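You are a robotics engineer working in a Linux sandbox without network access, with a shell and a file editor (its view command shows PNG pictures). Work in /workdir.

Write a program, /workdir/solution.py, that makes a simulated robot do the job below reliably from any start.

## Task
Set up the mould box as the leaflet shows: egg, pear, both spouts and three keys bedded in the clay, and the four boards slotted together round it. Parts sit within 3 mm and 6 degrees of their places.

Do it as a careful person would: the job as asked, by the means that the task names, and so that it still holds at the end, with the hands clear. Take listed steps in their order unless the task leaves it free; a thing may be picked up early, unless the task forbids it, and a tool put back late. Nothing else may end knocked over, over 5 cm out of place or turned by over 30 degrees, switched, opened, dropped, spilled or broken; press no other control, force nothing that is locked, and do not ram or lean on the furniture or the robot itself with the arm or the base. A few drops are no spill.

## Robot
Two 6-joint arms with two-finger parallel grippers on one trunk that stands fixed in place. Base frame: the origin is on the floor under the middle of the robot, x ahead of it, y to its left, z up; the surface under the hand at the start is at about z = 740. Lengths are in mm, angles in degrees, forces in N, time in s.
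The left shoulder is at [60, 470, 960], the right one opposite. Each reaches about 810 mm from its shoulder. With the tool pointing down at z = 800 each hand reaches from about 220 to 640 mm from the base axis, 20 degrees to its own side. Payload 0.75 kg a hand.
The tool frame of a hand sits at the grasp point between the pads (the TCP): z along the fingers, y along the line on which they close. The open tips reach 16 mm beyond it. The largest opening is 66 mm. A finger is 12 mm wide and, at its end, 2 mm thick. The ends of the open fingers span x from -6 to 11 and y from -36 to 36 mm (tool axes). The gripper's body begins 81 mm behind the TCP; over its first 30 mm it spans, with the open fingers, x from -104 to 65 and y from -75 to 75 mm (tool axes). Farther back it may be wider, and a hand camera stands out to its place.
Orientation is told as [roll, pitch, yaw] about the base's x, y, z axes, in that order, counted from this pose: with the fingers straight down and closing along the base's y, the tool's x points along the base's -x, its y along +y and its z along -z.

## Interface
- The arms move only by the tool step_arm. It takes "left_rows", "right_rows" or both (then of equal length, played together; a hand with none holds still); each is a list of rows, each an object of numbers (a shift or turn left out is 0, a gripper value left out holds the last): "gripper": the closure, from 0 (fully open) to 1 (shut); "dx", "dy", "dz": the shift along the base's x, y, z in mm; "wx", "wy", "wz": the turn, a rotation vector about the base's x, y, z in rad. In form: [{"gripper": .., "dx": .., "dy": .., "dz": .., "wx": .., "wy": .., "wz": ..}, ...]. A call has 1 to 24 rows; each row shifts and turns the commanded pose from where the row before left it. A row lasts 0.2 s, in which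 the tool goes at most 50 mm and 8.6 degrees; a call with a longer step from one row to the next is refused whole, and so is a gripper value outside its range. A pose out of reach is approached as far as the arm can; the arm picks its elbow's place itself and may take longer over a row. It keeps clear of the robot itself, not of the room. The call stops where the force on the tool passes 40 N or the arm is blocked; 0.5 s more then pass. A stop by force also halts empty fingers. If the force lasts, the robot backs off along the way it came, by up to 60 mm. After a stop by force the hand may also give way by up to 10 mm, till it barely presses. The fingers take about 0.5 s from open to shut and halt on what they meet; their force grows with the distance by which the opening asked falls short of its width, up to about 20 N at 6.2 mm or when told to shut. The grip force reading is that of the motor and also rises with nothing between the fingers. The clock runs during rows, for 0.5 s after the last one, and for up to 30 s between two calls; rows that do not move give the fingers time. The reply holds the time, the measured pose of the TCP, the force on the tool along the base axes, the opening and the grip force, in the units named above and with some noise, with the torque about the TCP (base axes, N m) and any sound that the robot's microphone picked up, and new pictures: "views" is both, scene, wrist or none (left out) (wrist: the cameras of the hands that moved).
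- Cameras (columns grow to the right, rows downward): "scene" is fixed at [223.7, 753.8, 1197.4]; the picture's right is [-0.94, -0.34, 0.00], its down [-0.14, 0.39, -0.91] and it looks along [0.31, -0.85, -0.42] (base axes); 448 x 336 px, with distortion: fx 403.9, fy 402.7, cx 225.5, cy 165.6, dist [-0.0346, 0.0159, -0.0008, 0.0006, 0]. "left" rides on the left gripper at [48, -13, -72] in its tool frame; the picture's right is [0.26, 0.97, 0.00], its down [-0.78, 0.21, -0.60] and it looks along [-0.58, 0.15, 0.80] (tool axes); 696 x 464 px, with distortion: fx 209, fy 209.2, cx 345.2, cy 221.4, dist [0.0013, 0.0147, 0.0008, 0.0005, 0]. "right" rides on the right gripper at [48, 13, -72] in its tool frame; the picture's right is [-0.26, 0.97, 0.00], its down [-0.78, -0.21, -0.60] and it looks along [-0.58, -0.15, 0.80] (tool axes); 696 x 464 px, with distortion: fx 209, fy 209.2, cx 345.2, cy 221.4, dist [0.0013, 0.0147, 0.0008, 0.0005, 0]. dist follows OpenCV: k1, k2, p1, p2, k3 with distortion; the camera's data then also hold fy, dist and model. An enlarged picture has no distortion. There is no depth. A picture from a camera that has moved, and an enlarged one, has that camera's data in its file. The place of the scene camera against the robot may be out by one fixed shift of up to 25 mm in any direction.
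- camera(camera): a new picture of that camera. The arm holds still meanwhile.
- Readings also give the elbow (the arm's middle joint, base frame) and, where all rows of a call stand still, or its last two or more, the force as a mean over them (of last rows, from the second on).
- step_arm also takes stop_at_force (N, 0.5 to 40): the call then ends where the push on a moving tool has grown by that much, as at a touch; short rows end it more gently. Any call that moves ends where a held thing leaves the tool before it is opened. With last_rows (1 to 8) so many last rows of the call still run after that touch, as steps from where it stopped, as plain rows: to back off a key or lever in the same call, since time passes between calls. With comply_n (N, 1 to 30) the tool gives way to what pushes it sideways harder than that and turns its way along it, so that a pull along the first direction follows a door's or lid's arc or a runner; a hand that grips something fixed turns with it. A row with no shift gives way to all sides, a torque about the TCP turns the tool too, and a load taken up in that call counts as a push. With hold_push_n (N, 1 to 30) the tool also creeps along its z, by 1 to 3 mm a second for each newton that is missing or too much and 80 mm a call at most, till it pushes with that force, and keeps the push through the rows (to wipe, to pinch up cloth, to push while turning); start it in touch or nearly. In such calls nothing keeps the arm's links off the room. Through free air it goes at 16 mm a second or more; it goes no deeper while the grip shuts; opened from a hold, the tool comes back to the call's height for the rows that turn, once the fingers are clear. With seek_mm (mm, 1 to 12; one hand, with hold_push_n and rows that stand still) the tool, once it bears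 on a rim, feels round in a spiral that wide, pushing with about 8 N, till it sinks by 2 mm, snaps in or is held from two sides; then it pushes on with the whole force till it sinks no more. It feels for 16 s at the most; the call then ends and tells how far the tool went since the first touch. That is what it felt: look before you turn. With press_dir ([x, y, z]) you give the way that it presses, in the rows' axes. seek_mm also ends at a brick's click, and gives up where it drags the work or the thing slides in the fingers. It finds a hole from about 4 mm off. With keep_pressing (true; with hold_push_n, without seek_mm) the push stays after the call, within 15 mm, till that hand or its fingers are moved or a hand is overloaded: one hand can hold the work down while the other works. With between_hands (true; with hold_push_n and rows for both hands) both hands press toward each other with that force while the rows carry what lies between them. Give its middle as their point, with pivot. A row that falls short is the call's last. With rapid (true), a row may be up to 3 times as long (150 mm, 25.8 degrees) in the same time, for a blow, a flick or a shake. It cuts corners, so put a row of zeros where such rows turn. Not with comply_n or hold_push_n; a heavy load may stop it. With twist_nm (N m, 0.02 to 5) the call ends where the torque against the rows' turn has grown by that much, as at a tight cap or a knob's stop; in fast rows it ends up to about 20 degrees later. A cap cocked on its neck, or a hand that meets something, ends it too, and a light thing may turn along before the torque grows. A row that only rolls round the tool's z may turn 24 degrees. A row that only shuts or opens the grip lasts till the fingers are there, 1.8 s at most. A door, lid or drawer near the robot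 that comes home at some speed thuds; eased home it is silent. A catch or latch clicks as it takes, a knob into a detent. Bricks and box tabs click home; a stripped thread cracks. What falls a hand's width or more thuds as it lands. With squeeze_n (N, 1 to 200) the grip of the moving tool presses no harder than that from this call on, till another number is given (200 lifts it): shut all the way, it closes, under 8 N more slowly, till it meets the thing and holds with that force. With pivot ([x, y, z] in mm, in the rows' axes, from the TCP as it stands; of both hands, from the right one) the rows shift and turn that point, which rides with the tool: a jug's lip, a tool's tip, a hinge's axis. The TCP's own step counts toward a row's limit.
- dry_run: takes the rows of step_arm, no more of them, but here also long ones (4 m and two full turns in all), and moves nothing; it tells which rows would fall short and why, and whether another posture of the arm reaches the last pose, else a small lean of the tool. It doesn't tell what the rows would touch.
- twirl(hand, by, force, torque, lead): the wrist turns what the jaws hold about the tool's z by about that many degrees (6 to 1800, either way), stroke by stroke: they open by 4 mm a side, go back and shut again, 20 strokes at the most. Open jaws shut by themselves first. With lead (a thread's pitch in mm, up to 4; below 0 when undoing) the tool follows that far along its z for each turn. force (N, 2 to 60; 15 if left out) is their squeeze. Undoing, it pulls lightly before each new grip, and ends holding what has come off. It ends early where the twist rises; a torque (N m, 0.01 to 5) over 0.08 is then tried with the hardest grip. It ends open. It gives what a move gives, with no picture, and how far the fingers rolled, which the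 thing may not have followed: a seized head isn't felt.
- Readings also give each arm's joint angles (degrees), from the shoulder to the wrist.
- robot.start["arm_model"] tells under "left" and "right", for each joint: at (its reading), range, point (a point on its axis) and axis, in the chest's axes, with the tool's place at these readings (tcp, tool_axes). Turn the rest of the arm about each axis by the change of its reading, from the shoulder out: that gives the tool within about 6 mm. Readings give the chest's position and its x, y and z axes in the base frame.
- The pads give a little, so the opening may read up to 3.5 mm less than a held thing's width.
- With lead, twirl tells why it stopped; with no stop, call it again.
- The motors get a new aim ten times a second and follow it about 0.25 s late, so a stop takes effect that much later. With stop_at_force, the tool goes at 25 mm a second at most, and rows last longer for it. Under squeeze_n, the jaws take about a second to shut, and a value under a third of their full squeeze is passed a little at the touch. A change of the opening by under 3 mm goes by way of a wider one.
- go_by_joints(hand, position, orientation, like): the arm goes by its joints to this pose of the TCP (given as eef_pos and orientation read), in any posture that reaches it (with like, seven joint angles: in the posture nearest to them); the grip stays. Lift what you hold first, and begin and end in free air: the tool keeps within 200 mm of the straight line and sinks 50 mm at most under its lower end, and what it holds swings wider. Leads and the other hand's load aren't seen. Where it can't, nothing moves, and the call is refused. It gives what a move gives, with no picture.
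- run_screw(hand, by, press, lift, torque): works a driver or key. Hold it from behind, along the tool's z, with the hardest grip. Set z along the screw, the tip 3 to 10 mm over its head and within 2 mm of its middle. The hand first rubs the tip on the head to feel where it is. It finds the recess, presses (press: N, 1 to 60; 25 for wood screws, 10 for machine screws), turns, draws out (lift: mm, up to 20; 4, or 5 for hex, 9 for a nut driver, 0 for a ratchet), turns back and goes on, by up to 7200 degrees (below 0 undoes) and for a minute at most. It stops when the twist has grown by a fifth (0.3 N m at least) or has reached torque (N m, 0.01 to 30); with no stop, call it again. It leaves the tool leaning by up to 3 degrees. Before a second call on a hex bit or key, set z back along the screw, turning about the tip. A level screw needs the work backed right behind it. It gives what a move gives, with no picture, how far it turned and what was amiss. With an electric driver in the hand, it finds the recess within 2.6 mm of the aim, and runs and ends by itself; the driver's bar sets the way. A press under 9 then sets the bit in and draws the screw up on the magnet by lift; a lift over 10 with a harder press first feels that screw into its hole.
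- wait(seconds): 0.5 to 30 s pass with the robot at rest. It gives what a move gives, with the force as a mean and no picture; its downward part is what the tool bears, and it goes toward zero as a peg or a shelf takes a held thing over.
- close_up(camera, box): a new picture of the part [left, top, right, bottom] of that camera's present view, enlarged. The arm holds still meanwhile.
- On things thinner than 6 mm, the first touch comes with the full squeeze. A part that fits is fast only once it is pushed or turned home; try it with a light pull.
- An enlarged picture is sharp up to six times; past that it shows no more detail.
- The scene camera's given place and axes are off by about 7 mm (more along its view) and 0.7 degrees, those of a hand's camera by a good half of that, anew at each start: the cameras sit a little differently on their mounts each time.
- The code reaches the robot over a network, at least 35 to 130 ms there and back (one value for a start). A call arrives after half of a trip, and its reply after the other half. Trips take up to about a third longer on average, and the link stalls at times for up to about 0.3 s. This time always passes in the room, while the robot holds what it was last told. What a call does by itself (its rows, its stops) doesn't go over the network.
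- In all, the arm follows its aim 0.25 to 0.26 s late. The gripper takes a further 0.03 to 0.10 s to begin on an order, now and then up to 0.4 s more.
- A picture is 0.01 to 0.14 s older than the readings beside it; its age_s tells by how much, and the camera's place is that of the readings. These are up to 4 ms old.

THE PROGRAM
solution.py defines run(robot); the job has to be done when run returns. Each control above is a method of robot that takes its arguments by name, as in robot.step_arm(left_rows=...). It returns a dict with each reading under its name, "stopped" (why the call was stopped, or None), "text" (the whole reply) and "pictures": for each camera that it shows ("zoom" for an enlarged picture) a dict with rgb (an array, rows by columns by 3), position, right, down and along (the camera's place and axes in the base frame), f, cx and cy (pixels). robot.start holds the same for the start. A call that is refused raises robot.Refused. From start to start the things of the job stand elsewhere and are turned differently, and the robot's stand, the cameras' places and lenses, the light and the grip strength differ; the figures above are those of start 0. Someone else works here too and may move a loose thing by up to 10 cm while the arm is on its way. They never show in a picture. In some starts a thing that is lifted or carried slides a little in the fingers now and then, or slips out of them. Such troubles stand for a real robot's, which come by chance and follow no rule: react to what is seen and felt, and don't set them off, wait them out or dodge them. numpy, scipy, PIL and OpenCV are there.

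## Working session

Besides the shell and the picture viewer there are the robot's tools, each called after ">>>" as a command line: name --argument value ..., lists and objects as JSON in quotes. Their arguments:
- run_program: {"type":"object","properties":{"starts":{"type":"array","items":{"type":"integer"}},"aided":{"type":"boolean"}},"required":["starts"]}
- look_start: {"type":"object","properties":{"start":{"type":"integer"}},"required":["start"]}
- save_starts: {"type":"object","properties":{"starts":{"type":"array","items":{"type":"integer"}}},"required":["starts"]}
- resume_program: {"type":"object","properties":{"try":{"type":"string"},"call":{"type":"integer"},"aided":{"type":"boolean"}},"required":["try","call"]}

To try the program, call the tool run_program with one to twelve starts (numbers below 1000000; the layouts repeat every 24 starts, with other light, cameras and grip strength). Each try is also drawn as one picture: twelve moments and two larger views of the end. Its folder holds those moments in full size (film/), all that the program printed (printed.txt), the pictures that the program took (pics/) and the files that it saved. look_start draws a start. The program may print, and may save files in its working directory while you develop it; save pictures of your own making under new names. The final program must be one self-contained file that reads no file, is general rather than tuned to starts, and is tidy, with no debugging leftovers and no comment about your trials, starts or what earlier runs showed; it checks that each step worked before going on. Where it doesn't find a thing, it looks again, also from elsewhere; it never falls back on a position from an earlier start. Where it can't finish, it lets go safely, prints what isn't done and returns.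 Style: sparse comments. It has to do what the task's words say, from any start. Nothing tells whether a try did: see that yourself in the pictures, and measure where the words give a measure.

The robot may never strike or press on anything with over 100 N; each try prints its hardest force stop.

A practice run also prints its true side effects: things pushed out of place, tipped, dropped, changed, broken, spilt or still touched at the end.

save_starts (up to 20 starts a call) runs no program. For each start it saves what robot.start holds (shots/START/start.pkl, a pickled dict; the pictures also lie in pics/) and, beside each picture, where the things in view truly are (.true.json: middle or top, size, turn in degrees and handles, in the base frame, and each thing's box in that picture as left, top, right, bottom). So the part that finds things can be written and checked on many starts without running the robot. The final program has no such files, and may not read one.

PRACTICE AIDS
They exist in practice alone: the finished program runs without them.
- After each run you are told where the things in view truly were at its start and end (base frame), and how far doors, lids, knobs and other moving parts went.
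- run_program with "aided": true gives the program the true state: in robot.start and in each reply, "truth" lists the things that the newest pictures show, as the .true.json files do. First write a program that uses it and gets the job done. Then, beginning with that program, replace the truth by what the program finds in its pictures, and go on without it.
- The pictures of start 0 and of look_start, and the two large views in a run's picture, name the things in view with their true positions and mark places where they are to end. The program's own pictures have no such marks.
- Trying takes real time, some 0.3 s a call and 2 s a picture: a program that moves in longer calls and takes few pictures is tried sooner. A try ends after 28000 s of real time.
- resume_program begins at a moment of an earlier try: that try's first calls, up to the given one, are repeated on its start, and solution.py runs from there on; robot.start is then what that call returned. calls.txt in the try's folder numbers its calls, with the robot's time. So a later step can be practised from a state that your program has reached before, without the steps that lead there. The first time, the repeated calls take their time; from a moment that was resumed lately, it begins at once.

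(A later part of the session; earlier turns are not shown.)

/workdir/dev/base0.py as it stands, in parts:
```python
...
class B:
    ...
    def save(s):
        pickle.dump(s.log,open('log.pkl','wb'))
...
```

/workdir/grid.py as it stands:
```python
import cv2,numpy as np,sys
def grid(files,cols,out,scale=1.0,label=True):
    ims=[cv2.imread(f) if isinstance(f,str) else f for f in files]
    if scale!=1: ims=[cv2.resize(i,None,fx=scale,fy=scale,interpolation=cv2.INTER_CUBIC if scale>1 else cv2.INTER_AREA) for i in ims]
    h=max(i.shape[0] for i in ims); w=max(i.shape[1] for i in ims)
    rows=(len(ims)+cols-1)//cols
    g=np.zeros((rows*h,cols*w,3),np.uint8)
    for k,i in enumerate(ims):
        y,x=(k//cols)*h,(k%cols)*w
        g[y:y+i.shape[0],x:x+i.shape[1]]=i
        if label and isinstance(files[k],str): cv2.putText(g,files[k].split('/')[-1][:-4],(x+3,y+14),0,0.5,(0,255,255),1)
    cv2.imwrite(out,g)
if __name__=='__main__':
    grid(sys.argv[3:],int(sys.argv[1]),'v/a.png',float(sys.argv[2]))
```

```bash
cd /workdir; ./L 035_start99 "plan|lower|set |TROUBLE|hunt|slid|held|deliv|draw|pressed|truth|arrive|watch" 320 480 200
```

```text
321 558 set 2 spout False 0.85 off [-0.7 7.4 -2.2] turn 1.55 2
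321 558 truth: est-true [-1.1 1.3 -0.2] est [-30.7 51.4 43.8] tilt 26
326 574 arrive True [ 1. -0.4 -0.4] way [-1. 1. 1. -1. -1. 1.] trim [0.01, -0.06, 0.27, -0.14, -0.04, 0.1]
328 578 lower True miss None [-0.2 0.9 1.2] [ 0.9 0.2 -0.2] F [ 1.5 -0.2 1.6]
328 578 slide left at [558.3 49.9 804.6] lean 28 to -60 camx 71 to [538.6 52.3 804.7] gap 0.00
331 582 slid ([1.1, 0.5, -3.2], [6.7, -4.7, -2.2]) ([2.4, 1.5, 0.3], [6.8, -4. , -1.4]) ([2.2, 1.4, 0.3], [5.3, -5.4, -1.6]) gap 0.00
337 587 set 2 spout True 0.91 off [-0.2 1.7 -0.9] turn 0.82 2
337 587 truth: est-true [-1. 0.6 0.1] est [-30.2 45.7 45.1] tilt 26
342 593 set 0 egg True 0.99 off [0.3 0.2 1. ] turn 1.53 2
342 593 truth: est-true [-0.4 0.2 1. ] est [-29.7 3.2 47. ] tilt 25
343 593 set 1 pear True 0.90 off [ 0.8 -0.2 1.3] turn 2.85 2
343 593 truth: est-true [0.7 0.7 1.3] est [30.8 0.8 47.3] tilt 19
344 593 set 2 spout True 0.92 off [-0. 1.7 -0.6] turn 0.58 2
344 593 truth: est-true [-0.8 0.6 0.4] est [-30. 45.7 45.4] tilt 26
345 593 set 3 spout True 0.98 off [ 0.7 -0.6 0.2] turn 0.33 2
345 593 truth: est-true [-0.4 0.2 1.2] est [30.7 43.4 46.2] tilt 23
346 593 set 5 key True 0.95 off [ 0.2 -0.6 0.7] turn 4.28 2
346 593 truth: est-true [ 0. -0.2 0.7] est [ 54.2 -44.6 50.7] tilt 0
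347 593 set 4 key True 0.88 off [ 0.2 -0.6 0.6] turn 1.64 2
347 593 truth: est-true [0.2 0.3 0.6] est [ 0.2 43.4 50.6] tilt 0
348 593 set 6 key True 0.96 off [ 0.5 -0.8 0.5] turn 2.21 2
348 593 truth: est-true [-0.5 -0. 0.5] est [-53.5 -44.8 50.5] tilt 0
348 593 draw rack 0 0.00 0 0.14
348 593 draw rack 38 0.00 4 0.14
348 593 draw rack 38 -20.00 6 0.14
348 593 draw rack 38 20.00 6 0.14
348 593 draw rack 80 0.00 9 0.14
348 593 draw rack 80 -20.00 11 0.14
348 593 draw rack 80 20.00 11 0.14
348 593 draw rack 120 0.00 12 0.14
348 593 draw rack 120 -20.00 14 0.14
348 593 draw rack 120 20.00 14 0.14
348 593 === plan 7 long left cost 6.07 1 at [447.2 327.6 820.8] lean 28 to -104 camx -104
354 612 arrive True [ 0.5 1.1 -0.7] way [-1. 1. 1. -1. -1. 1.] trim [-0.04, -0.15, 0.23, -0.09, -0.24, -0.06]
358 619 held long 1 0.83 187.96 gap 8.40 at [17.1 -0.1 42.1] axis [0.458, -0.004, -0.889] shift [ 1.2 -0.1 -2.2 -0.1 0.6 -0.5] one [-0. 0. 0.9] 0.28
358 619 delivery station 0 of 1 raised 0.00 at [541.3 53.3 827.6] lean 27 to -94 camx -94
358 619 TROUBLE a pose is out of the left arm's reach
359 622 delivery station 8 of 24 raised 0.00 at [367.1 265.9 809.6] lean 27 to -120 camx -120
362 625 held long 1 0.99 163.53 gap 8.40 at [17.2 -0.1 41.9] axis [0.456, -0.005, -0.89] shift [ 0.1 -0.1 -0.2 -0.1 0.1 0.1] one [-0. 0. 0.1] 0.06
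363 628 arrive True [ 0.1 0.1 -0.7] way [-1. 1. 1. -1. -1. 1.] trim [-0.04, -0.21, 0.01, 0.15, 0.1, -0.31]
365 631 lower True miss None [-0.4 -0.8 -0.8] [1.1 0.5 3.9] F [-0.3 2.6 9.9]
368 635 === plan 7 long left cost 6.07 1 at [367.6 264.2 812.8] lean 28 to -120 camx -120
372 641 arrive True [-0.2 0.6 -1.6] way [-1. 1. 1. -1. -1. 1.] trim [0.06, 0.06, 0.06, -0.11, 0.11, 0.19]
376 648 held long 1 0.99 245.29 gap 8.40 at [16.8 -0.3 42.2] axis [0.466, 0.007, -0.885] shift [ 0.8 -0.1 -1.4 0.2 0.5 0.1] one [ 0.1 -0. 0.5] 0.03
376 648 delivery station 0 of 1 raised 0.00 at [541.3 53.4 827.5] lean 28 to -95 camx -94
376 648 TROUBLE a pose is out of the left arm's reach
377 650 delivery station 8 of 24 raised 0.00 at [367.2 266. 809.5] lean 28 to -121 camx -120
380 653 held long 1 1.00 235.75 gap 8.40 at [17.2 -0.4 41.6] axis [0.465, 0.006, -0.886] shift [ 0.3 -0.1 -0.6 -0. 0.1 -0. ] one [ 0. -0. 0.3] 0.13
381 656 arrive True [ 0.6 0.5 -0.3] way [-1. 1. 1. -1. -1. 1.] trim [-0.06, -0.29, -0.02, 0.07, 0.12, -0.23]
383 659 lower True miss None [-0.3 0.2 0.5] [1. 0.9 4.1] F [1.4 3. 9.3]
386 664 === plan 7 long left cost 6.07 1 at [334. 205.4 812.8] lean 28 to 60 camx 60
391 678 arrive True [-0. 0.1 -1.2] way [ 1. 1. 1. 1. -1. -1.] trim [0.09, 0.01, -0.05, 0.02, 0.11, 0.06]
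395 689 held long 1 0.92 259.82 gap 9.00 at [10. -0.5 44. ] axis [0.546, 0.004, -0.838] shift [-2.2 0.1 0.4 1. -5.2 -1. ] one [ 0.1 0.5 -0.2] 5.23
395 689 delivery station 0 of 1 raised 0.00 at [541.6 51.2 829.3] lean 33 to -96 camx -95
400 708 watch 4.00 336.46 [ 346.4 62. -264.1] at [ 224.5 -24.1 1008.6] lean 15 to -30 camx -149
402 708 held long 2 0.74 1100.84 gap 9.00 at [ 1.9 -0.3 46.3] axis [0.76, 0.008, -0.649] shift [ 0.9 -0.1 1.5 -0.6 -4.9 0.8] one [ 0.6 -0.8 3.4] 0.93
402 708 truth: est-true [-0.3 2.1 0.4] est [ -7.6 76.7 107.4] tilt 17
405 716 arrive True [-1.7 1.6 -6. ] [-0.2 1. 1.5] [-0.1 0.7 0. ] way [ 1. 1. 1. -1. -1. 1.] trim [0.03, -0.41, 0.38, -0.47, -0.16, 0.06]
407 716 held long 2 0.71 996.30 gap 9.00 at [-8.5 -0.8 43.8] axis [0.913, 0.011, -0.407] shift [-1.1 -0.5 -0.9 0. -5. 0.2] one [-0.1 0.3 0.3] 0.29
407 716 truth: est-true [-0.2 2.2 -0.9] est [-8.3 74.8 99.1] tilt 16
413 731 arrive False [-1. -2.8 8.3] [-0.4 -4.8 7.7] [-1.3 -4.4 6.8] [-1. -4. 7.6] way [ 1. 1. 1. -1. -1. 1.] trim [0.59, 0.81, 0.72, 0.07, -0.09, 0.25]
415 731 held long 2 0.72 957.24 gap 9.00 at [-19.3 -0.7 39.3] axis [0.991, 0.006, -0.133] shift [-2.6 0. 0. 0.1 -4.9 -0.3] one [0.6 0. 0.4] 0.80
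415 731 truth: est-true [-0.7 3.6 -0.9] est [ -3.7 74.6 108.1] tilt 16
416 735 TROUBLE something is in the left hand's way
425 763 lower True miss None [-0.1 0.6 0.3] [0.7 0.6 0.4] [1.2 1. 1.2] [1. 0.8 0.6] F [ 0.1 -1.1 0.8]
431 772 hunt first long
437 789 hunt long 2 0.88 1469.65 [ 292.6 -109. 745.2] y [-0.03, -0.03, -1.0] z [0.99, -0.12, -0.03] truth [[294.0, -109.0, 744.0], 90), [529.0, 274.0, 788.0], 0)]
437 789 === plan 7 long left cost 5.33 1 at [535. 294.8 820.8] lean 28 to -104 camx -104
442 809 arrive True [0.9 0.3 0.1] way [-1. 1. 1. -1. -1. 1.] trim [-0.0, 0.0, -0.0, -0.14, -0.07, -0.14]
446 816 held long 1 0.82 232.12 gap 8.40 at [ 6.7 -0.1 37.2] axis [0.454, -0.002, -0.891] shift [ 1.8 -0.1 -2.1 0.1 0.9 -0.2] one [ 0.5 -0.4 1. ] 0.69
446 816 delivery station 0 of 1 raised 0.00 at [539.5 43.3 828.1] lean 27 to -93 camx -94
446 816 TROUBLE a pose is out of the left arm's reach
447 818 delivery station 3 of 21 raised 0.00 at [297.8 119.5 810.1] lean 27 to -150 camx -150
450 825 held long 1 0.95 242.02 gap 8.40 at [ 7.2 -0.4 36.6] axis [0.449, 0.002, -0.893] shift [ 0.4 -0.2 -0.6 0.2 0.3 0.2] one [-1.7 -1. 0.3] 1.66
451 827 arrive True [ 1.4 -0.2 -0.4] way [-1. 1. 1. -1. -1. 1.] trim [0.13, -0.06, -0.24, -0.11, 0.23, -0.22]
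453 831 lower True miss None [0.4 1.5 0.1] [1.1 1.4 4.4] F [0.9 1.7 8.8]
456 836 === plan 7 long left cost 5.33 1 at [298.5 117.6 812.8] lean 28 to -150 camx -150
460 841 arrive True [ 0.6 0.7 -0.2] way [-1. 1. 1. -1. -1. 1.] trim [0.0, -0.1, 0.06, -0.07, 0.04, -0.15]
464 853 held long 1 0.92 259.80 gap 9.00 at [ 5.9 -0.3 36.9] axis [0.463, 0.004, -0.886] shift [ 0.7 -0.3 -2. 0.2 0.5 0. ] one [0.5 0.2 0.8] 0.19
464 853 delivery station 0 of 1 raised 0.00 at [539.3 42.8 828. ] lean 28 to -94 camx -93
464 853 TROUBLE a pose is out of the left arm's reach
465 856 delivery station 3 of 21 raised 0.00 at [297.2 119.4 810. ] lean 28 to -150 camx -150
468 861 held long 1 0.93 242.65 gap 9.00 at [ 5.7 -0.4 35.8] axis [0.47, 0.003, -0.883] shift [-0. -0.2 -1.1 -0.1 -0.4 0.1] one [0.6 0.3 0.6] 0.58
469 863 arrive True [0.3 0.3 0.1] way [-1. 1. 1. -1. -1. 1.] trim [-0.12, -0.28, 0.02, 0.09, 0.03, -0.32]
471 867 lower True miss None [ 0.1 0.1 -0.3] [1.4 0.4 3.1] F [-1. 2.6 4.4]
474 872 === plan 7 long left cost 6.71 1 at [294.8 116. 814.7] lean 35 to -150 camx 30
479 885 arrive True [ 0.5 -0.1 -0.7] way [-1. 1. 1. -1. -1. 1.] trim [-0.09, -0.2, 0.21, -0.06, -0.1, 0.13]
```

```bash
cd /workdir; ls runs/035_start99 | grep -E "o(39[0-9]|40[0-9]|41[0-9])_held"; python3 grid.py 3 0.6 runs/035_start99/o395_held0.jpg runs/035_start99/o402_held0.jpg runs/035_start99/o402_held1.jpg runs/035_start99/o407_held0.jpg runs/035_start99/o407_held1.jpg runs/035_start99/o415_held1.jpg
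```

```text
o395_held0.jpg
o402_held0.jpg
o402_held1.jpg
o407_held0.jpg
o407_held1.jpg
o415_held0.jpg
o415_held1.jpg
```

View /workdir/v/a.png

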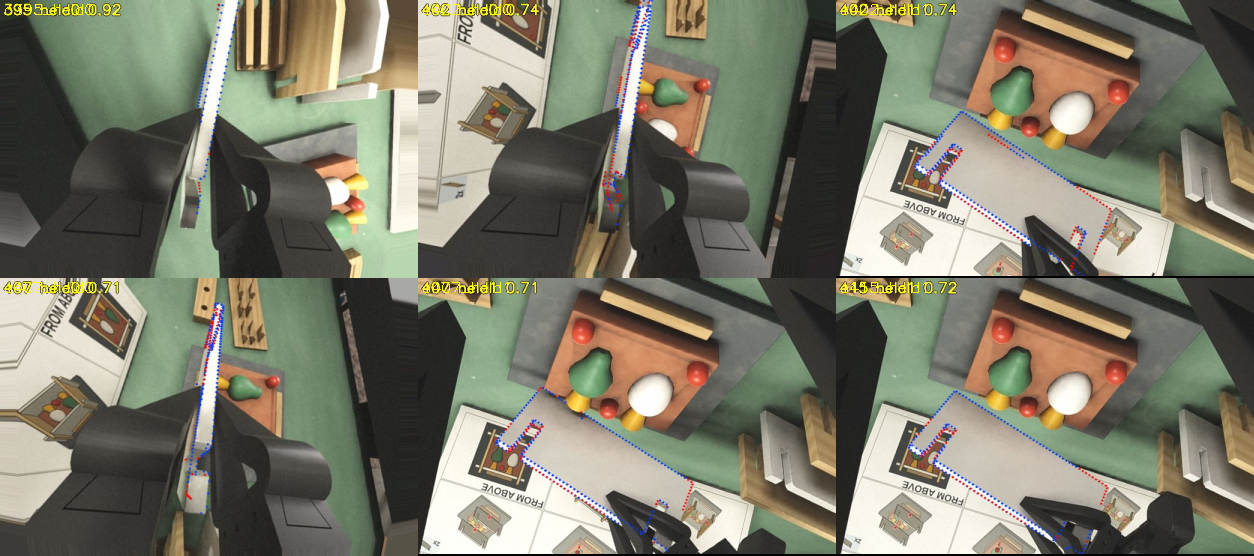

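```bash
cd /workdir; ./L 035_start108 "plan|lower|set |TROUBLE|hunt|slid|held|deliv|pressed|truth|watch" 340 760 260 | grep -v "^[0-9]* [0-9]* set [0-6] " | head -120
```

```text
341 544 set 7 long True 0.81 off [ 1.2 0.4 -0.8] turn 1.18 2
341 544 truth: est-true [ 0.9 0.1 -0.8] est [ 1.2 63.6 57.2] tilt 0
341 544 === plan 8 long left cost 4.91 1 at [528.5 186.9 820.8] lean 28 to -100 camx -100
351 568 held long 1 0.81 386.42 gap 8.60 at [-17.5 -0.2 26.9] axis [0.467, -0.0, -0.884] shift [-1.2 -0.3 -1.7 0.3 0.3 -0.3] one [0. 0.2 0.1] 0.30
351 568 delivery station 0 of 1 raised 0.00 at [358.1 -91.1 830. ] lean 28 to -7 camx -7
352 572 TROUBLE a pose is out of the left arm's reach
353 574 delivery station 3 of 24 raised 0.00 at [291.4 126.7 812. ] lean 28 to -150 camx -150
356 580 held long 1 0.83 385.62 gap 8.60 at [-17.6 -0.4 27. ] axis [0.463, 0.006, -0.886] shift [-0.1 -0.1 0. 0.2 0.3 0.3] one [0. 0. 0.] 0.05
360 587 lower True miss None [-0. 0.4 0.4] [ 0.6 -0.3 4.1] F [1. 2.1 8.1]
363 592 === plan 8 long right cost 3.52 1 at [290.3 124.9 815.4] lean 28 to 30 camx -150
373 615 held long 1 0.84 210.45 gap 8.30 at [13.6 -0.1 32.9] axis [-0.469, -0.004, -0.883] shift [ 0.1 -0.2 0.1 -0.1 0. 0.2] one [ 0. -0. -0.2] 0.09
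373 615 delivery station 0 of 1 raised 0.00 at [351.8 -90. 833.4] lean 28 to -7 camx 173
377 626 watch 3.97 320.55 [ 26. -352.5 -262.1] at [ 345.8 220.9 1006.3] lean 28 to -30 camx 60
379 626 held long 2 0.83 994.84 gap 8.30 at [12.7 0.6 30.6] axis [-0.484, 0.01, -0.875] shift [-1.2 1. -2.1 0.6 1. -0.6] one [ 0.3 -0.5 -2. ] 1.50
379 626 truth: est-true [-1. -0.3 0.6] est [ 1.2 -75.5 110.6] tilt 1
384 633 held long 2 0.81 1004.33 gap 8.30 at [12.7 0.6 30.5] axis [-0.484, 0.011, -0.875] shift [-1.2 1.1 -2.2 0.7 1. -0.6] one [ 0.1 -0.6 -2. ] 1.46
384 633 truth: est-true [-0.4 -0.3 1. ] est [ -0.3 -74.8 108. ] tilt 1
392 646 lower True miss ([0.2, -0.4, 0. ], (0.05361202603268824)) [-0.1 -1. -0.3] [ 0.7 -1.4 -0.2] [ 0.8 -1.5 -1.2] [-0. -1.7 -0.8] [ 0.2 -1.8 -0.8] [-0.3 -0.8 0.1] [0.1 0.1 0.1] [0. 0. 1.1] F [-1.1 0.4 2.6]
397 650 set 8 long True 0.80 off [-0.2 -0.5 -0.3] turn 0.10 2
397 650 truth: est-true [ 0.1 -0.2 -0.3] est [ -0.2 -63.7 57.7] tilt 0
397 650 === plan 9 short left cost 2.11 1 at [484.7 220.1 820.8] lean 28 to -100 camx -100
407 675 held short 1 0.78 320.41 gap 8.20 at [ 7.9 0. 35.8] axis [0.45, 0.003, -0.893] shift [ 2.1 0.1 -2.3 0.2 1.2 -0.4] one [ 0. -0.1 0.8] 0.45
407 675 delivery station 0 of 1 raised 0.00 at [436.6 -12.4 826.4] lean 27 to -97 camx -97
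410 686 watch 3.98 324.31 [ 358.3 -14.3 -254.9] at [ 113. -7. 1006.9] lean 15 to 30 camx 179
412 686 held short 2 0.93 882.62 gap 8.30 at [ 5.2 -0.1 38.2] axis [0.549, 0.001, -0.836] shift [-0.1 -0.3 2. -0.3 -6.6 0.4] one [-0. -0.3 0.2] 1.35
412 686 truth: est-true [ 1.3 -1.5 0.9] est [ 87.9 15.1 139.9] tilt 7
418 703 watch 3.97 335.11 [ 358.3 -14.3 -254.9] at [ 110. -9. 1009.3] lean 15 to 30 camx 179
420 703 held short 2 0.92 1081.66 gap 8.20 at [ 4.7 -0.9 40. ] axis [0.702, 0.014, -0.712] shift [ 4.4 -0.4 1.8 0.9 -11.3 -0. ] one [-0.1 0.4 -0.6] 0.21
420 703 truth: est-true [ 1.4 -1.4 0.8] est [ 81.3 12.5 146.8] tilt 11
428 718 held short 2 0.73 1049.46 gap 8.20 at [-9.1 -0.4 33.9] axis [0.857, 0.009, -0.515] shift [-7. 0.5 -5.7 0.1 -2.9 -0.3] one [ 0.2 -1.1 1.2] 0.74
428 718 truth: est-true [ 4.8 -1. -1.9] est [ 74.7 4.6 139.1] tilt 16
434 729 held short 2 0.63 911.82 gap 8.20 at [-8.4 -0.5 30.8] axis [0.857, 0.0, -0.515] shift [ 0.8 -0.3 -3.1 -0.3 -0. -0.4] one [ 0.2 0. -0. ] 0.30
434 729 truth: est-true [ 8.4 -1.6 -3.6] est [ 78.9 -1. 143.4] tilt 1
439 739 held short 2 0.62 907.47 gap 8.20 at [-8.5 -0.5 30.5] axis [0.856, 0.001, -0.516] shift [ 0.6 -0.3 -3.4 -0.3 0.1 -0.4] one [ 0.2 0.1 -0.1] 0.24
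439 739 truth: est-true [10.4 -2.3 -3.6] est [ 76.6 -0.3 144.4] tilt 2
447 754 lower False miss ([0. , 0.1, -1.5], (0.4205706069881719)) [ 0.6 1.1 -1.1] [-0.1 0.2 -0.1] [-1.3 -0.3 -1.2] [ 0.3 -0.2 0.4] [ 0.4 -0.5 0.2] [-0.1 -0.3 0.4] [-0.1 -1.1 3. ] [ 0.3 -2.6 6.8] F [ 0.1 -0.2 4.1]
450 757 held short 2 0.61 885.88 gap 8.20 at [-7.8 -1.1 25.4] axis [0.865, 0.001, -0.502] shift [ 0.9 -0.5 -4.9 0.1 -0.9 -0.1] one [-0.3 -1. -2.9] 0.51
450 757 truth: est-true [ 8.7 -1.7 -2.9] est [ 74.9 0.4 144.1] tilt 3
454 765 held short 2 0.63 835.86 gap 8.20 at [-7.6 -1. 25.7] axis [0.868, -0.0, -0.497] shift [ 0.3 -0. 0.4 -0.1 -0.3 -0. ] one [-0.3 -0.5 -2.9] 0.34
454 765 truth: est-true [ 8.3 -1.7 -3.2] est [ 74.8 -1.6 145.8] tilt 2
462 780 lower False miss ([-1.3, -0.6, -0.1], (0.2101007251310871)) [ 0.3 -0.1 -0.2] [-0.3 0.5 -0. ] [-1.9 0.7 -2.7] [-1.1 0.3 -0.9] [-1. 0.4 -1.3] [-0.5 -0.7 1.3] [ 2.2 -0.8 4.4] [ 2.8 -1.8 9.1] F [-1.5 2.7 5.6]
465 784 held short 2 0.63 807.10 gap 8.20 at [-10.5 0.8 34.1] axis [0.879, -0.02, -0.477] shift [-2.5 1.5 3.6 -0.6 -1.3 -1. ] one [ 1.3 -0.6 2.4] 1.56
465 784 truth: est-true [ 9.6 -2.1 -4.4] est [ 78.1 -1.7 144.6] tilt 2
472 797 held short 2 0.67 824.94 gap 8.20 at [-10.7 0.8 33.9] axis [0.879, -0.02, -0.476] shift [-0.1 0. -0.2 -0. -0.1 -0. ] one [ 1.3 -0.8 2.3] 1.55
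472 797 truth: est-true [ 9.1 -2.4 -3.4] est [ 74.1 1.5 146.6] tilt 2
475 804 lower False miss ([-0.5, 0.6, 0.6], (0.2351613524820611)) [0.9 0.7 1.6] [ 1.6 -0.2 6. ] [ 1.7 -2.5 12.2] F [ 0.4 -1.9 6.7]
478 807 held short 2 0.63 913.01 gap 8.30 at [-8.4 -1.4 23.8] axis [0.897, 0.005, -0.442] shift [ 3. -1.6 -9.5 1.2 -2.2 1. ] one [-0.6 -0.4 -3.6] 0.21
478 807 truth: est-true [ 7.4 -1.4 -3.1] est [ 74.4 2.8 146.9] tilt 4
481 812 held short 2 0.64 921.93 gap 8.30 at [-12. 0.1 32.4] axis [0.902, -0.003, -0.432] shift [-3.4 1.4 8.7 -0. -0.7 -0.5] one [ 0.5 -1.4 1.9] 0.62
481 812 truth: est-true [10.8 -2.4 -4.4] est [ 79.2 -2.1 143.6] tilt 2
484 817 held short 2 0.66 925.91 gap 8.30 at [-12.5 0.4 33.6] axis [0.902, -0.006, -0.431] shift [-0.5 0.2 1.2 -0.1 -0.1 -0.1] one [ 1. -0.6 2.9] 0.94
484 817 truth: est-true [10.4 -1.6 -4.4] est [ 74.9 -1.8 146.6] tilt 1
492 832 lower False miss ([-0.7, -0.1, 0.6], (0.24008576849110796)) [-0.3 0.6 0.8] [ 0.2 0.5 -1.3] [1.3 0.4 0.9] [-0.8 0.5 -1.1] [ 0. 0.2 -0.9] [2.7 0.1 2.9] [ 1.9 -0.1 3.9] [ 1.9 -1.3 8.2] F [-2.5 3.3 4.5]
495 836 held short 2 0.65 862.48 gap 8.20 at [-13.1 1. 33.4] axis [0.911, -0.023, -0.412] shift [-0.6 0.4 1.4 -0.9 -1.2 -0.8] one [ 1.7 -0.5 3.3] 1.84
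495 836 truth: est-true [10. -2.3 -4.2] est [ 74.3 -1.5 144.8] tilt 1
498 840 held short 2 0.64 863.70 gap 8.20 at [-13. 1. 33.] axis [0.911, -0.022, -0.411] shift [-0.6 0.4 1. -0.9 -1.3 -0.8] one [ 1.7 -0.7 3.2] 1.91
498 840 truth: est-true [ 9.4 -2.1 -3.6] est [ 72.7 -0.4 145.4] tilt 2
506 856 lower False miss ([-0.6, 0.1, -0.6], (0.42920868885121316)) [0.4 0.5 0.5] [0.7 0.7 0.9] [1. 1.1 0.3] [ 0.5 1.3 -0.4] [-1.1 1.2 -1.4] [ 1. -0.2 2.2] [ 1.3 -0.7 4.1] [ 1.1 -2.8 7.1] F [-2.3 2.7 4.9]
507 860 TROUBLE the short doesn't go into its place
516 887 lower True miss None [ 0.4 -1.7 0.2] [ 2.6 -2. 3.7] [ 2.3 -1.7 2.3] F [-0.6 -0.9 3.4]
522 894 hunt first short
525 897 hunt short 2 0.95 1066.38 [368. 333.7 782.4] y [-0.87, 0.5, -0.0] z [-0.01, -0.01, 1.0] truth [[371.0, 336.0, 780.0], 0), [577.0, 185.0, 788.0], 0)]
529 908 truth: est-true [0.6 0.1 0.3] est [-30.1 44.7 45.3] tilt 2
533 912 truth: est-true [ 0.7 -0.4 0.4] est [30.5 44.6 45.4] tilt 1
533 912 === plan 9 short left cost 2.04 1 at [373.5 343.4 814. ] lean 34 to -120 camx -120
544 943 held short 1 0.92 359.29 gap 8.90 at [-8. -0.5 31. ] axis [0.568, 0.007, -0.823] shift [ 0.1 -0.4 -0.6 0.4 0.5 0.3] one [ 0.1 0.2 -0. ] 0.37
544 943 delivery station 0 of 1 raised 0.00 at [435.7 -24.9 828. ] lean 35 to -97 camx -96
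547 955 watch 3.97 331.59 [ 358.3 -14.3 -254.9] at [ 107.4 -18. 1008.2] lean 15 to 30 camx 179
549 955 held short 2 0.92 1050.97 gap 8.90 at [-9. -0.3 32.2] axis [0.572, 0.007, -0.82] shift [-0.9 0.3 1.2 0.1 -0.3 -0. ] one [0.3 0.7 1.3] 0.94
549 955 truth: est-true [ 2.7 -0.9 0.1] est [ 77. 1.1 141.1] tilt 0
552 958 held short 2 0.90 1019.46 gap 8.90 at [-9.1 -0.2 32.6] axis [0.572, 0.007, -0.82] shift [-1.1 0.3 1.6 0.1 -0.3 -0.1] one [0.4 0.8 1.7] 0.87
552 958 truth: est-true [ 2.9 -0.6 -0.3] est [ 75.4 0.3 144.7] tilt 0
560 973 lower False miss ([0.5, -0.3, -1.3], (0.5139014890924495)) [-0.1 -0.2 0.3] [-0.1 -0.3 -0.5] [ 0.2 -0.1 -0.4] [ 0.3 -0.4 0.4] [0.4 0.2 1. ] [2.1 0. 2.8] [2.1 1.2 2.9] [3. 0.8 7.4] F [-1.2 4.5 8.6]
563 977 held short 2 0.91 895.76 gap 8.30 at [-7. -0.2 31. ] axis [0.541, 0.0, -0.841] shift [ 0.4 0.2 -0.3 -0.5 1.9 0.1] one [0.6 1.3 1.3] 0.41
563 977 truth: est-true [ 2.2 -0.2 -0.6] est [ 73.7 0.5 144.4] tilt 2
568 985 held short 2 0.92 964.55 gap 8.30 at [-7.1 -0. 31.7] axis [0.546, 0.0, -0.838] shift [ 0.4 0.4 0.4 -0.5 1.5 -0. ] one [ 0.3 -0.1 1.4] 0.65
568 985 truth: est-true [ 2.7 -0.9 -0.1] est [ 75. 1. 144.9] tilt 0
576 999 lower False miss ([-0. , -0.4, -1. ], (0.2150213924225622)) [ 0.8 -0.1 -0.4] [ 0.4 0.5 -0.3] [ 0.7 0.7 -0. ] [ 0.1 0.5 -0.6] [ 0.7 0.2 -0.1] [ 0.8 -0.8 3. ] [ 1. -0.9 5.5] [ 1.2 -0.8 10.2] F [-2. 6.4 8.6]
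579 1003 held short 2 0.95 972.47 gap 8.20 at [-6.5 -0.3 30.9] axis [0.536, 0.003, -0.844] shift [ 0.8 0.1 -0.4 -0.4 2.2 0.2] one [0.1 0.3 0.5] 0.53
579 1003 truth: est-true [ 2.1 -0.6 0.1] est [ 72.5 0. 144.1] tilt 1
584 1010 held short 2 0.94 989.57 gap 8.20 at [-7.1 -0.1 31.7] axis [0.539, 0.004, -0.842] shift [ 0.3 0.4 0.3 -0.2 2. -0. ] one [0.4 0.5 1.4] 0.94
584 1010 truth: est-true [ 3.1 -0.2 -0.3] est [ 75.3 2.7 144.7] tilt 0
592 1024 lower False miss ([0.2, 0.1, -1.3], (0.4413220259859064)) [0.3 0.2 0.4] [ 0.6 -0.4 0.8] [ 0.2 0.3 -0.5] [0.3 0. 1.1] [ 0.6 -0.6 0.3] [ 0.1 -1.4 2.5] [ 0.6 -0.9 4.3] [ 0.9 -1.4 8.9] F [-0.7 3.6 8.4]
595 1028 held short 2 0.91 974.77 gap 8.20 at [-5.6 -0.3 30.6] axis [0.523, 0.004, -0.853] shift [ 1.4 0.1 -1. -0.2 3.1 0. ] one [0.2 0.6 0. ] 0.64
595 1028 truth: est-true [ 2.6 -0.6 -1. ] est [ 74.8 2.2 144. ] tilt 2
600 1036 held short 2 0.93 991.44 gap 8.20 at [-7.9 -0.3 30.5] axis [0.504, 0.005, -0.864] shift [-1.4 0.2 -1.3 -0.1 4.3 -0.1] one [0.1 0.4 0.4] 0.54
600 1036 truth: est-true [ 1.7 -0.8 -0.1] est [ 75.1 0.1 144.9] tilt 1
608 1050 held short 2 0.92 970.73 gap 8.20 at [-7.5 -0.3 31.1] axis [0.509, 0.006, -0.861] shift [-0.8 0.2 -0.6 -0. 4. -0. ] one [0.2 0.4 1. ] 0.29
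608 1050 truth: est-true [ 2.2 -0.9 -0.4] est [ 76.9 -1.8 146.6] tilt 1
613 1057 held short 2 0.92 991.27 gap 8.20 at [-7.7 -0.2 31.5] axis [0.509, 0.007, -0.861] shift [-1. 0.4 -0.2 0.1 4. -0.1] one [0.2 0.2 1.4] 0.24
613 1057 truth: est-true [ 2.2 -0.4 0. ] est [ 75.8 -0.4 146. ] tilt 0
621 1071 lower False miss ([0.3, 0.5, 0. ], (0.2505868500723427)) [1.5 0.9 0.2] [0.8 0.5 0.8] [ 0.7 1. -0.4] [ 1.4 1. -0.2] [ 0.9 0.3 -0.2] [0.7 0.5 3.7] [1.5 0.6 6.3] [ 1.9 0.6 11.1] F [-5.1 8.3 10.5]
624 1075 held short 2 0.92 925.95 gap 8.30 at [-6.7 0. 30.8] axis [0.517, -0.004, -0.856] shift [ 0.1 0.3 -0.8 -0.5 3.4 -0.4] one [ 0.3 -0.1 0.8] 0.37
624 1075 truth: est-true [ 3.4 -0.6 -0.9] est [ 75.3 -3.9 144.1] tilt 0
632 1088 held short 2 0.93 971.11 gap 8.20 at [-7.9 -0.2 30.9] axis [0.505, 0.003, -0.863] shift [-1.3 0.3 -0.8 -0.2 4.2 -0.2] one [0.2 0.4 0.9] 0.42
632 1088 truth: est-true [ 2.5 -1.2 -0.2] est [ 72.8 0.4 146.8] tilt 1
640 1102 lower False miss ([-0.4, 1.2, 0.8], (1.0983138451811822)) [0.4 0.3 0.5] [1. 1. 0.9] [ 0.2 -0. -0.4] [ 0.2 0.4 -0.6] [-1.3 0.1 -1. ] [ 0.7 -0.7 3.7] [ 1.5 -0.5 6.1] [ 2.1 -0.7 10.6] F [-3.8 7.1 9.3]
641 1106 TROUBLE the short doesn't go into its place
641 1106 delivery station 8 of 24 raised 0.00 at [382.3 231.6 810.7] lean 30 to -120 camx -120
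645 1117 held short 1 0.92 241.39 gap 8.30 at [-6.6 -1.1 29.5] axis [0.545, 0.016, -0.838] shift [ 0.9 -0.4 -1.8 0. 1.6 0.9] one [0.7 0.9 0.9] 0.16
648 1122 lower False miss None [0.7 0.2 0.9] [ 1.8 -0.4 4.9] F [-1.5 1.5 10.4]
657 1136 truth: est-true [0.6 0.5 0. ] est [-30.1 45.1 45. ] tilt 1
661 1139 truth: est-true [ 0.6 -0. 0.4] est [30.3 44.9 45.4] tilt 1
661 1139 === plan 9 short left cost 2.09 1 at [385.6 233.1 811.5] lean 35 to -120 camx -120
670 1160 held short 1 0.87 333.96 gap 8.20 at [-8.2 -0.5 29.6] axis [0.571, 0.005, -0.821] shift [ 0. -0.3 -2.3 -0. 0.1 -0.2] one [0.1 0.2 0.1] 0.39
670 1160 delivery station 0 of 1 raised 0.00 at [435.3 -26. 826.9] lean 35 to -97 camx -97
672 1170 watch 3.96 332.07 [ 358.3 -14.3 -254.9] at [ 106.8 -18.8 1007.4] lean 15 to 30 camx 179
674 1170 held short 2 0.92 1015.08 gap 8.20 at [-7.9 -0.4 30.4] axis [0.584, 0.007, -0.811] shift [ 0.5 0.1 1. 0.1 -0.9 0.1] one [0.2 0.6 0.5] 0.23
674 1170 truth: est-true [ 2.5 -1.2 -0.7] est [ 78. -1. 142.3] tilt 1
679 1177 held short 2 0.92 1013.76 gap 8.20 at [-8.2 -0.3 30.7] axis [0.586, 0.006, -0.81] shift [ 0.3 0.2 1.3 0.1 -1. 0. ] one [0.3 1. 0.7] 0.73
679 1177 truth: est-true [ 3.1 -1.1 -0.8] est [ 75.4 0.7 144.2] tilt 1
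687 1191 lower False miss ([0.4, 0.1, -1.8], (0.232838194722974)) [-0. 0.1 -0.2] [-0.6 -1.6 -0.1] [-1. -1.2 -0.3] [-0.7 -1.3 -0.8] [-1.1 -0.9 -0.7] [ 0.3 -1.4 3. ] [ 1.4 -0.9 5.5] [ 1.9 -1.2 10.2] F [-1.7 2.5 7.8]
690 1195 held short 2 0.93 897.38 gap 8.30 at [-7.5 -0.2 29.8] axis [0.58, -0.002, -0.815] shift [ 0.9 0.1 0.3 -0.5 -0.6 0. ] one [ 0.5 -0.1 0.1] 0.46
690 1195 truth: est-true [ 2.1 -0.6 -0.2] est [ 75.4 1.3 145.8] tilt 1
693 1199 held short 2 0.92 937.75 gap 8.30 at [-8.1 -0.1 30.5] axis [0.579, -0.002, -0.815] shift [ 0.2 0.2 1.1 -0.5 -0.5 -0.1] one [0.4 0.6 0.7] 0.69
693 1199 truth: est-true [ 2.9 -0.4 -0.7] est [ 75.3 0.4 145.3] tilt 1
701 1212 lower False miss ([0.5, -0.1, -0.7], (0.38966161683705913)) [ 1.3 0.1 -0.8] [ 1.2 1.2 -0.1] [-0.2 0.3 -0.3] [ 1.1 1. -0.2] [ 1.3 1.2 -0.1] [-0.3 -1.1 3.3] [ 0.8 -1. 5.7] [ 1.3 -1.3 10.5] F [-3.1 8.2 9.3]
704 1216 held short 2 0.92 917.33 gap 8.30 at [-6.9 -0.3 30.3] axis [0.577, -0.0, -0.817] shift [ 1.3 0. 0.8 -0.5 -0.4 0.2] one [0.6 0.4 0.2] 0.73
704 1216 truth: est-true [ 3. -1.1 -0.5] est [ 73.5 -0.5 143.5] tilt 0
710 1226 held short 2 0.92 966.03 gap 8.30 at [-7.5 -0.2 31. ] axis [0.577, 0.0, -0.817] shift [ 0.8 0.2 1.5 -0.4 -0.4 0.1] one [0.5 0.7 1. ] 0.33
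```

```bash
cd /workdir; ./L 035_start108 "plan|lower|set |TROUBLE|hunt|slid|held|deliv|pressed|truth|watch" 745 931 260 | grep -v "^[0-9]* [0-9]* set [0-6] " | head -60; ./L 035_start108 "mould" 545 600 200; ls runs/035_start108/pics | sed -n 1,6p; python3 grid.py 3 0.62 runs/035_start108/o552_held0.jpg runs/035_start108/o552_held1.jpg runs/035_start108/o551_mould.jpg runs/035_start108/o434_held0.jpg runs/035_start108/o434_held1.jpg runs/035_start108/o420_held1.jpg
```

```text
750 1287 lower False miss ([-0.2, -0.2, 0.5], (0.23678955494665438)) [0.9 0.7 1.9] [-1.3 0.5 -2.9] [ 1.2 -0.4 1.3] [0.4 0.2 0.8] [0.7 0. 1.5] [ 1.1 -0. 3.6] [1.9 0.2 6. ] [ 2.4 0.1 10.6] F [-3.1 8.2 10.6]
751 1291 TROUBLE the short doesn't go into its place
751 1291 delivery station 8 of 24 raised 0.00 at [382.5 232.3 810. ] lean 30 to -120 camx -120
755 1302 held short 1 0.91 238.52 gap 8.30 at [-7. -1.1 28.6] axis [0.546, 0.014, -0.838] shift [ 0.7 -0.5 -1.3 0. 1.8 0.9] one [0.7 1.2 0.2] 1.16
759 1309 lower False miss None [ 0.7 -0.3 1.9] [ 1.5 -1.1 5.7] F [-0.6 0.9 8.8]
766 1317 truth: est-true [-0.2 0.6 -0.2] est [-30.8 45.1 44.8] tilt 1
772 1328 truth: est-true [1.5 3.5 0.8] est [31.3 48.4 45.8] tilt 1
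772 1328 === plan 9 short left cost 2.19 1 at [368.5 203.4 812.8] lean 28 to 60 camx 60
782 1355 held short 1 0.88 333.02 gap 8.90 at [ 6.6 -0.2 37.7] axis [0.46, 0.008, -0.888] shift [ 1.3 0. -1.9 0.1 0.6 0.2] one [0. 0.3 0.9] 0.32
782 1355 delivery station 0 of 1 raised 0.00 at [437.1 -13.5 828.5] lean 27 to -98 camx -97
787 1374 watch 3.95 323.87 [ 358.3 -14.3 -254.9] at [ 107.4 -13. 1007.9] lean 15 to 30 camx 179
789 1374 held short 2 0.94 1007.40 gap 8.90 at [ 6.5 -0.3 36.7] axis [0.468, 0.007, -0.884] shift [ 0.1 -0.1 -1.1 -0.1 -0.5 0. ] one [0. 0.3 0.1] 0.93
789 1374 truth: est-true [ 2. 0.2 -0.3] est [ 76.3 2.3 142.7] tilt 1
794 1381 held short 2 0.94 982.68 gap 8.90 at [ 6.5 -0.2 36.9] axis [0.47, 0.007, -0.883] shift [ 0.2 -0. -0.8 -0.1 -0.7 -0. ] one [ 0.1 -0.1 0.6] 0.65
794 1381 truth: est-true [ 2.2 0. -0.4] est [ 74.7 -0.1 146.6] tilt 0
802 1395 lower False miss ([-0.1, -1. , 0.5], (0.3360946150915327)) [ 0.5 -0.1 0.4] [1.3 0.3 0.8] [-0. 1.2 -2.2] [1.6 0.2 0.6] [0.8 0.2 1.2] [ 1.4 -0.3 2.8] [ 2. -0.1 4.7] [ 2.1 -0.2 9.6] F [-2.9 6.3 8.6]
805 1399 held short 2 0.95 894.23 gap 8.30 at [ 7.2 0. 36.2] axis [0.455, -0.004, -0.891] shift [ 0.6 -0.1 -1.5 -0.7 0.3 -0.2] one [ 0. 0.2 -0.1] 1.44
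805 1399 truth: est-true [ 1.4 -0.8 0.8] est [ 71.9 -1.2 144.8] tilt 1
811 1408 held short 2 0.94 954.09 gap 8.30 at [ 7.1 -0.1 36.3] axis [0.454, -0.001, -0.891] shift [ 0.4 -0.1 -1.4 -0.5 0.3 -0.1] one [0.1 0.5 0.3] 0.79
811 1408 truth: est-true [1.1 0. 0.1] est [ 73.5 0.9 146.1] tilt 0
819 1421 lower False miss ([-0.7, 0.1, 0.1], (0.23390383014557156)) [-0.5 0.2 -1.1] [ 0.7 0.4 -0.1] [1.3 0.3 0.9] [ 0.4 1. -1.4] [0.4 0. 1. ] [ 0.5 -1. 4. ] [1.1 0.1 5.2] [ 1.6 -0.2 10. ] F [-1.6 2.8 9.7]
822 1425 held short 2 0.95 910.99 gap 8.30 at [ 8. 0.1 36.5] axis [0.439, -0.003, -0.899] shift [ 0.8 -0. -1.2 -0.7 1.3 -0. ] one [-0. -0.2 0.2] 1.76
822 1425 truth: est-true [ 1.3 -1.1 0.6] est [ 73.7 -0.2 145.6] tilt 1
826 1430 held short 2 0.94 953.56 gap 8.30 at [ 7.6 0.1 36.7] axis [0.438, -0.001, -0.899] shift [ 0.5 0. -0.9 -0.6 1.4 -0. ] one [0.1 0.3 0.6] 0.80
826 1430 truth: est-true [ 1. -0.8 0.6] est [ 74.1 2.1 145.6] tilt 0
834 1444 lower False miss ([0. , -0.1, -0.4], (0.1343230116762143)) [0.5 0.1 1.1] [-0.3 0.2 -2.6] [ 0.5 -0.2 0.7] [0.3 0. 0.5] [0.2 0. 1.1] [ 0.6 -1. 3.3] [ 0.7 -0.3 3.7] [ 1.2 -0.5 8.2] F [-0.5 3.1 8.2]
837 1448 held short 2 0.94 959.92 gap 8.20 at [ 8.8 -0.2 36.3] axis [0.41, 0.007, -0.912] shift [ 1. -0. -1.1 -0.1 3.1 0.1] one [ 0. -0.3 0.5] 0.32
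837 1448 truth: est-true [ 1.4 -0.6 0.2] est [ 73.8 0.3 146.2] tilt 2
845 1462 held short 2 0.95 1068.07 gap 8.20 at [ 4.6 -0.3 39.8] axis [0.447, 0.01, -0.895] shift [-2.3 -0. 2.1 0.1 0.8 -0. ] one [-0. -0.2 0.4] 0.24
845 1462 truth: est-true [ 1.6 -0.7 0.5] est [ 75. 0.3 142.5] tilt 3
848 1464 held short 2 0.94 988.33 gap 8.20 at [ 5.8 -0.3 40.2] axis [0.46, 0.009, -0.888] shift [-0.7 -0.1 2.5 0. -0. 0. ] one [ 0. -0.2 0.7] 0.54
848 1464 truth: est-true [ 1. -0.8 -0.3] est [ 75.5 -0.8 146.7] tilt 0
856 1478 lower False miss ([0.2, -0.9, 0.7], (0.32665478371107465)) [ 0.9 0.5 -0.8] [-0.6 0.5 -1.1] [ 1.2 -0.2 1.3] [ 0.3 0.6 -0.4] [ 0.8 0.2 -0.1] [ 1.5 -0.5 4.1] [1.5 0.1 6.4] [ 1.7 0.1 11. ] F [-1.7 5.1 10.7]
859 1482 held short 2 0.96 1003.70 gap 8.20 at [ 5.6 -0.2 39.9] axis [0.455, 0.004, -0.89] shift [-1.1 -0. 2.2 -0.2 0.3 -0.2] one [0.2 0.6 0.6] 0.81
859 1482 truth: est-true [ 2.2 -0.3 -0.4] est [ 74.7 -0.4 144.6] tilt 1
863 1487 held short 2 0.95 997.95 gap 8.20 at [ 5.7 -0.2 40.2] axis [0.457, 0.006, -0.889] shift [-1. -0.1 2.5 -0.1 0.2 -0.1] one [0.1 0.4 0.8] 0.94
863 1487 truth: est-true [1.1 0.1 0.5] est [ 72.5 0.8 147.5] tilt 0
875 1506 lower True miss ([-0.3, -0.2, 1.5], (0.8103575725993758)) [0.4 0.1 0. ] [-0.3 -0.5 1.9] [-0.9 0.2 -0.4] [-2.1 0.7 -1.8] [ 0.2 -0.9 2.5] [ 0.9 -0.1 2.5] [ 1.1 0.4 -1.2] [ 0.8 0.5 -0.6] [0.5 0.4 0.3] [0.9 0.4 1.4] [1.2 0.7 1.4] [1.3 0.9 1.6] F [ 1.3 -1.
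880 1511 set 9 short True 0.94 off [ 1.2 0.7 -0.2] turn 0.70 2
880 1511 truth: est-true [ 1.2 -1.3 -0.2] est [74.5 0.7 57.8] tilt 0
880 1511 === plan 10 short left cost 1.55 1 at [575. 191. 821.9] lean 21 to -100 camx -100
890 1530 held short 1 0.77 303.19 gap 8.40 at [-0.9 -0.3 30.2] axis [0.35, 0.011, -0.937] shift [ 2.2 0.1 -1.8 -0.1 0.5 0. ] one [ 0. -0.9 1.2] 1.16
890 1530 delivery station 0 of 1 raised 0.00 at [289.8 -9.4 826.6] lean 21 to -98 camx -96
892 1541 watch 5.29 272.44 [ 353.8 100.7 -241.4] at [ 48. -108.7 997.7] lean 15 to 0 camx -149
894 1541 held short 2 0.85 1056.04 gap 8.40 at [ 0.3 -0.8 28.3] axis [0.359, 0.011, -0.933] shift [ 1.3 -0.5 -1.8 -0.1 -0.5 0.3] one [-0. -0.4 -0.5] 0.61
894 1541 truth: est-true [-0.2 -0.8 1.4] est [-74.3 -3.9 143.4] tilt 1
898 1548 held short 2 0.86 1049.88 gap 8.40 at [ 5.6 -0.5 28.2] axis [0.376, 0.003, -0.927] shift [ 6.9 -0.4 -1.9 -0.4 -1.6 -0.2] one [ 0.6 2.4 -1.8] 1.25
898 1548 truth: est-true [-0.8 -0.4 1.2] est [-74.4 -0.4 146.2] tilt 1
901 1552 held short 2 0.87 1060.99 gap 8.40 at [ 3.8 -0.3 29.4] axis [0.374, 0.007, -0.927] shift [ 5.1 -0.1 -0.7 -0.1 -1.5 -0.3] one [ 0.8 2. -0.6] 0.77
901 1552 truth: est-true [ 0.2 -0.2 1.1] est [-73.7 2.9 144.1] tilt 1
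913 1574 lower True miss ([-0.2, 1.1, -1.9], (0.8805101101676948)) [ 0.1 0. -0.3] [ 0.3 -0.9 -0.1] [-0. -0.5 -0.3] [-0. -0.5 0.2] [ 0.7 -0.2 -0.1] [ 0.2 -0.6 1. ] [-0.1 -0.6 0.6] [-0.3 -0.6 -0.5] [-0. -0.7 -0. ] [ 0.2 -1. 1.9] [-0.4 -0.7 0.2] [-0.2 -1.1 1.2] F
918 1578 set 10 short True 0.73 off [-2. -1.6 1. ] turn 1.29 2
918 1578 truth: est-true [-0.5 -2.5 1. ] est [-75.2 -1.6 59. ] tilt 0
922 1589 set 7 long True 0.85 off [0.5 1.3 0.1] turn 2.18 2
922 1589 truth: est-true [2.2 1.3 0.1] est [ 0.5 64.6 58.1] tilt 0
922 1589 set 8 long True 0.82 off [-0. 0.9 0.1] turn 1.18 2
922 1589 truth: est-true [1.3 0.2 0.1] est [ -0. -62.4 58.1] tilt 0
922 1589 set 10 short True 0.82 off [-0. 1.1 -0.3] turn 0.15 2
922 1589 truth: est-true [ 1.4 0.2 -0.3] est [-73.3 1.1 57.7] tilt 0
923 1589 truth: est-true [-0.1 0. 2.1] est [-29.6 2.5 48.1] tilt 2
548 955 mould left 0.67 991.48 [-1.9 0.4 0.2 0.3 -0.3 -0. ]
549 955 mould right 0.71 2648.19 [ 3. -1.1 1.3 -0.3 -0.3 -0.1]
551 958 mould left 0.67 991.83 [-0.5 -0.1 -0.2 0.3 -0.5 -0. ]
552 958 mould right 0.71 2563.84 [ 3.3 -1. 1.4 -0.3 -0.3 -0.1]
562 977 mould left 0.66 1003.72 [ 0.3 0.1 0.4 0.7 -0.3 -0.2]
563 977 mould right 0.71 2642.18 [ 2.7 -0.9 2.3 -0.1 -0.3 -0.1]
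567 985 mould left 0.68 1028.06 [-0.1 -0.2 0.4 0.9 -0.6 0. ]
568 985 mould right 0.72 2645.70 [ 2.5 -0.8 2.2 -0.2 -0.2 -0.1]
578 1003 mould left 0.66 1036.86 [ 0.5 0.3 0.6 0.7 -0.3 -0.2]
579 1003 mould right 0.73 2638.71 [ 1.8 -1.5 2.3 -0.3 -0.2 0. ]
583 1010 mould left 0.66 1035.21 [-0.4 -0.2 0.7 0.8 -0.7 0.3]
584 1010 mould right 0.71 2626.72 [ 2.2 -1.2 2.4 -0.3 -0.2 -0.2]
594 1028 mould left 0.67 1043.26 [-0.1 -0.3 0.5 0.9 -0.6 -0. ]
595 1028 mould right 0.70 2625.86 [ 2.5 -0.7 2.1 -0.2 -0.1 -0.1]
599 1036 mould left 0.73 1177.58 [ 0.7 -0.3 1. -0.4 -0.4 0.1]
600 1036 mould right 0.71 2657.91 [ 1.7 -0.4 2.2 -0.2 -0.1 -0.2]
000_left.json
000_left.png
000_right.json
000_right.png
000_scene.json
000_scene.png
```

View /workdir/v/a.png

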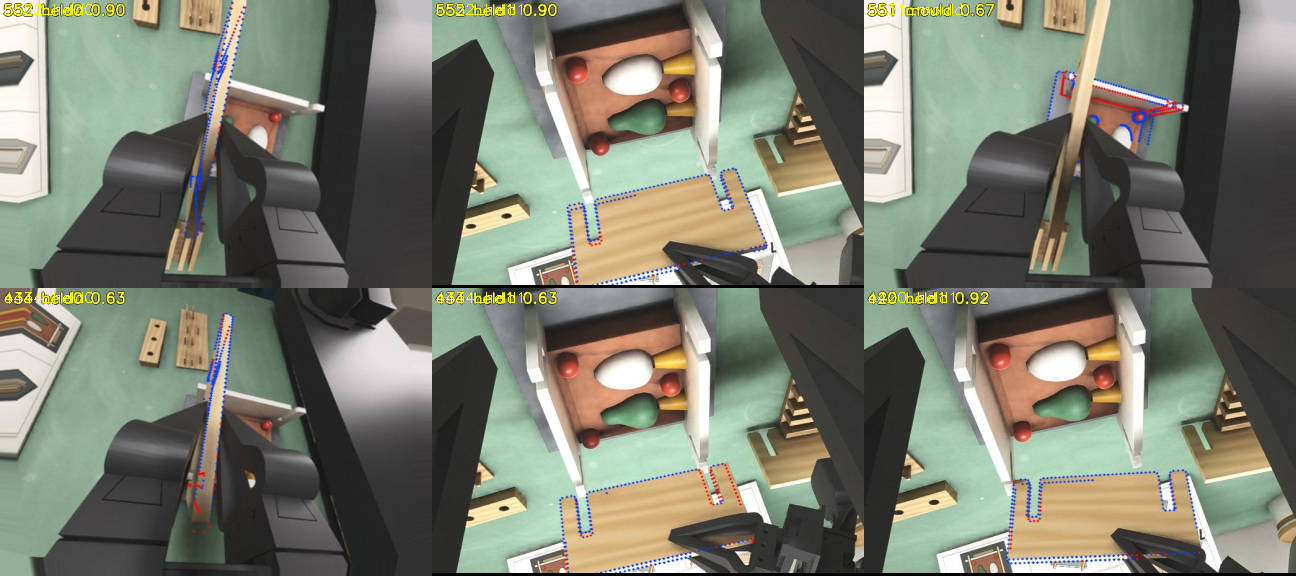

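```bash
cd /workdir; sed -n 556,563p runs/035_start108/calls.txt | cut -c1-200; cp solution.py /tmp/sol_keep.py; cat > solution.py <<'EOF'
import numpy as np
from PIL import Image
def run(robot):
    for cam in ("right","left","scene"):
        r = robot.camera(camera=cam)
        Image.fromarray(r["pictures"][cam]["rgb"]).save(f"w_{cam}.png")
        for t in r["truth"]:
            if "board" in t["name"]: print(cam, {k: t[k] for k in t if k not in ("box",)})
    for i,box in enumerate(([230,170,380,270],[330,150,480,250],[220,130,500,317])):
        r = robot.close_up(camera="right", box=box)
        Image.fromarray(r["pictures"]["zoom"]["rgb"]).save(f"z{i}.png")
    r = robot.close_up(camera="left", box=[290,90,460,203])
    Image.fromarray(r["pictures"]["zoom"]["rgb"]).save(f"z3.png")
EOF
```

```text
556 965.9 s step_arm
557 967.4 s step_arm
558 969.0 s step_arm
559 971.7 s step_arm
560 973.0 s step_arm
561 977.0 s step_arm
562 977.0 s camera
563 977.9 s close_up
```

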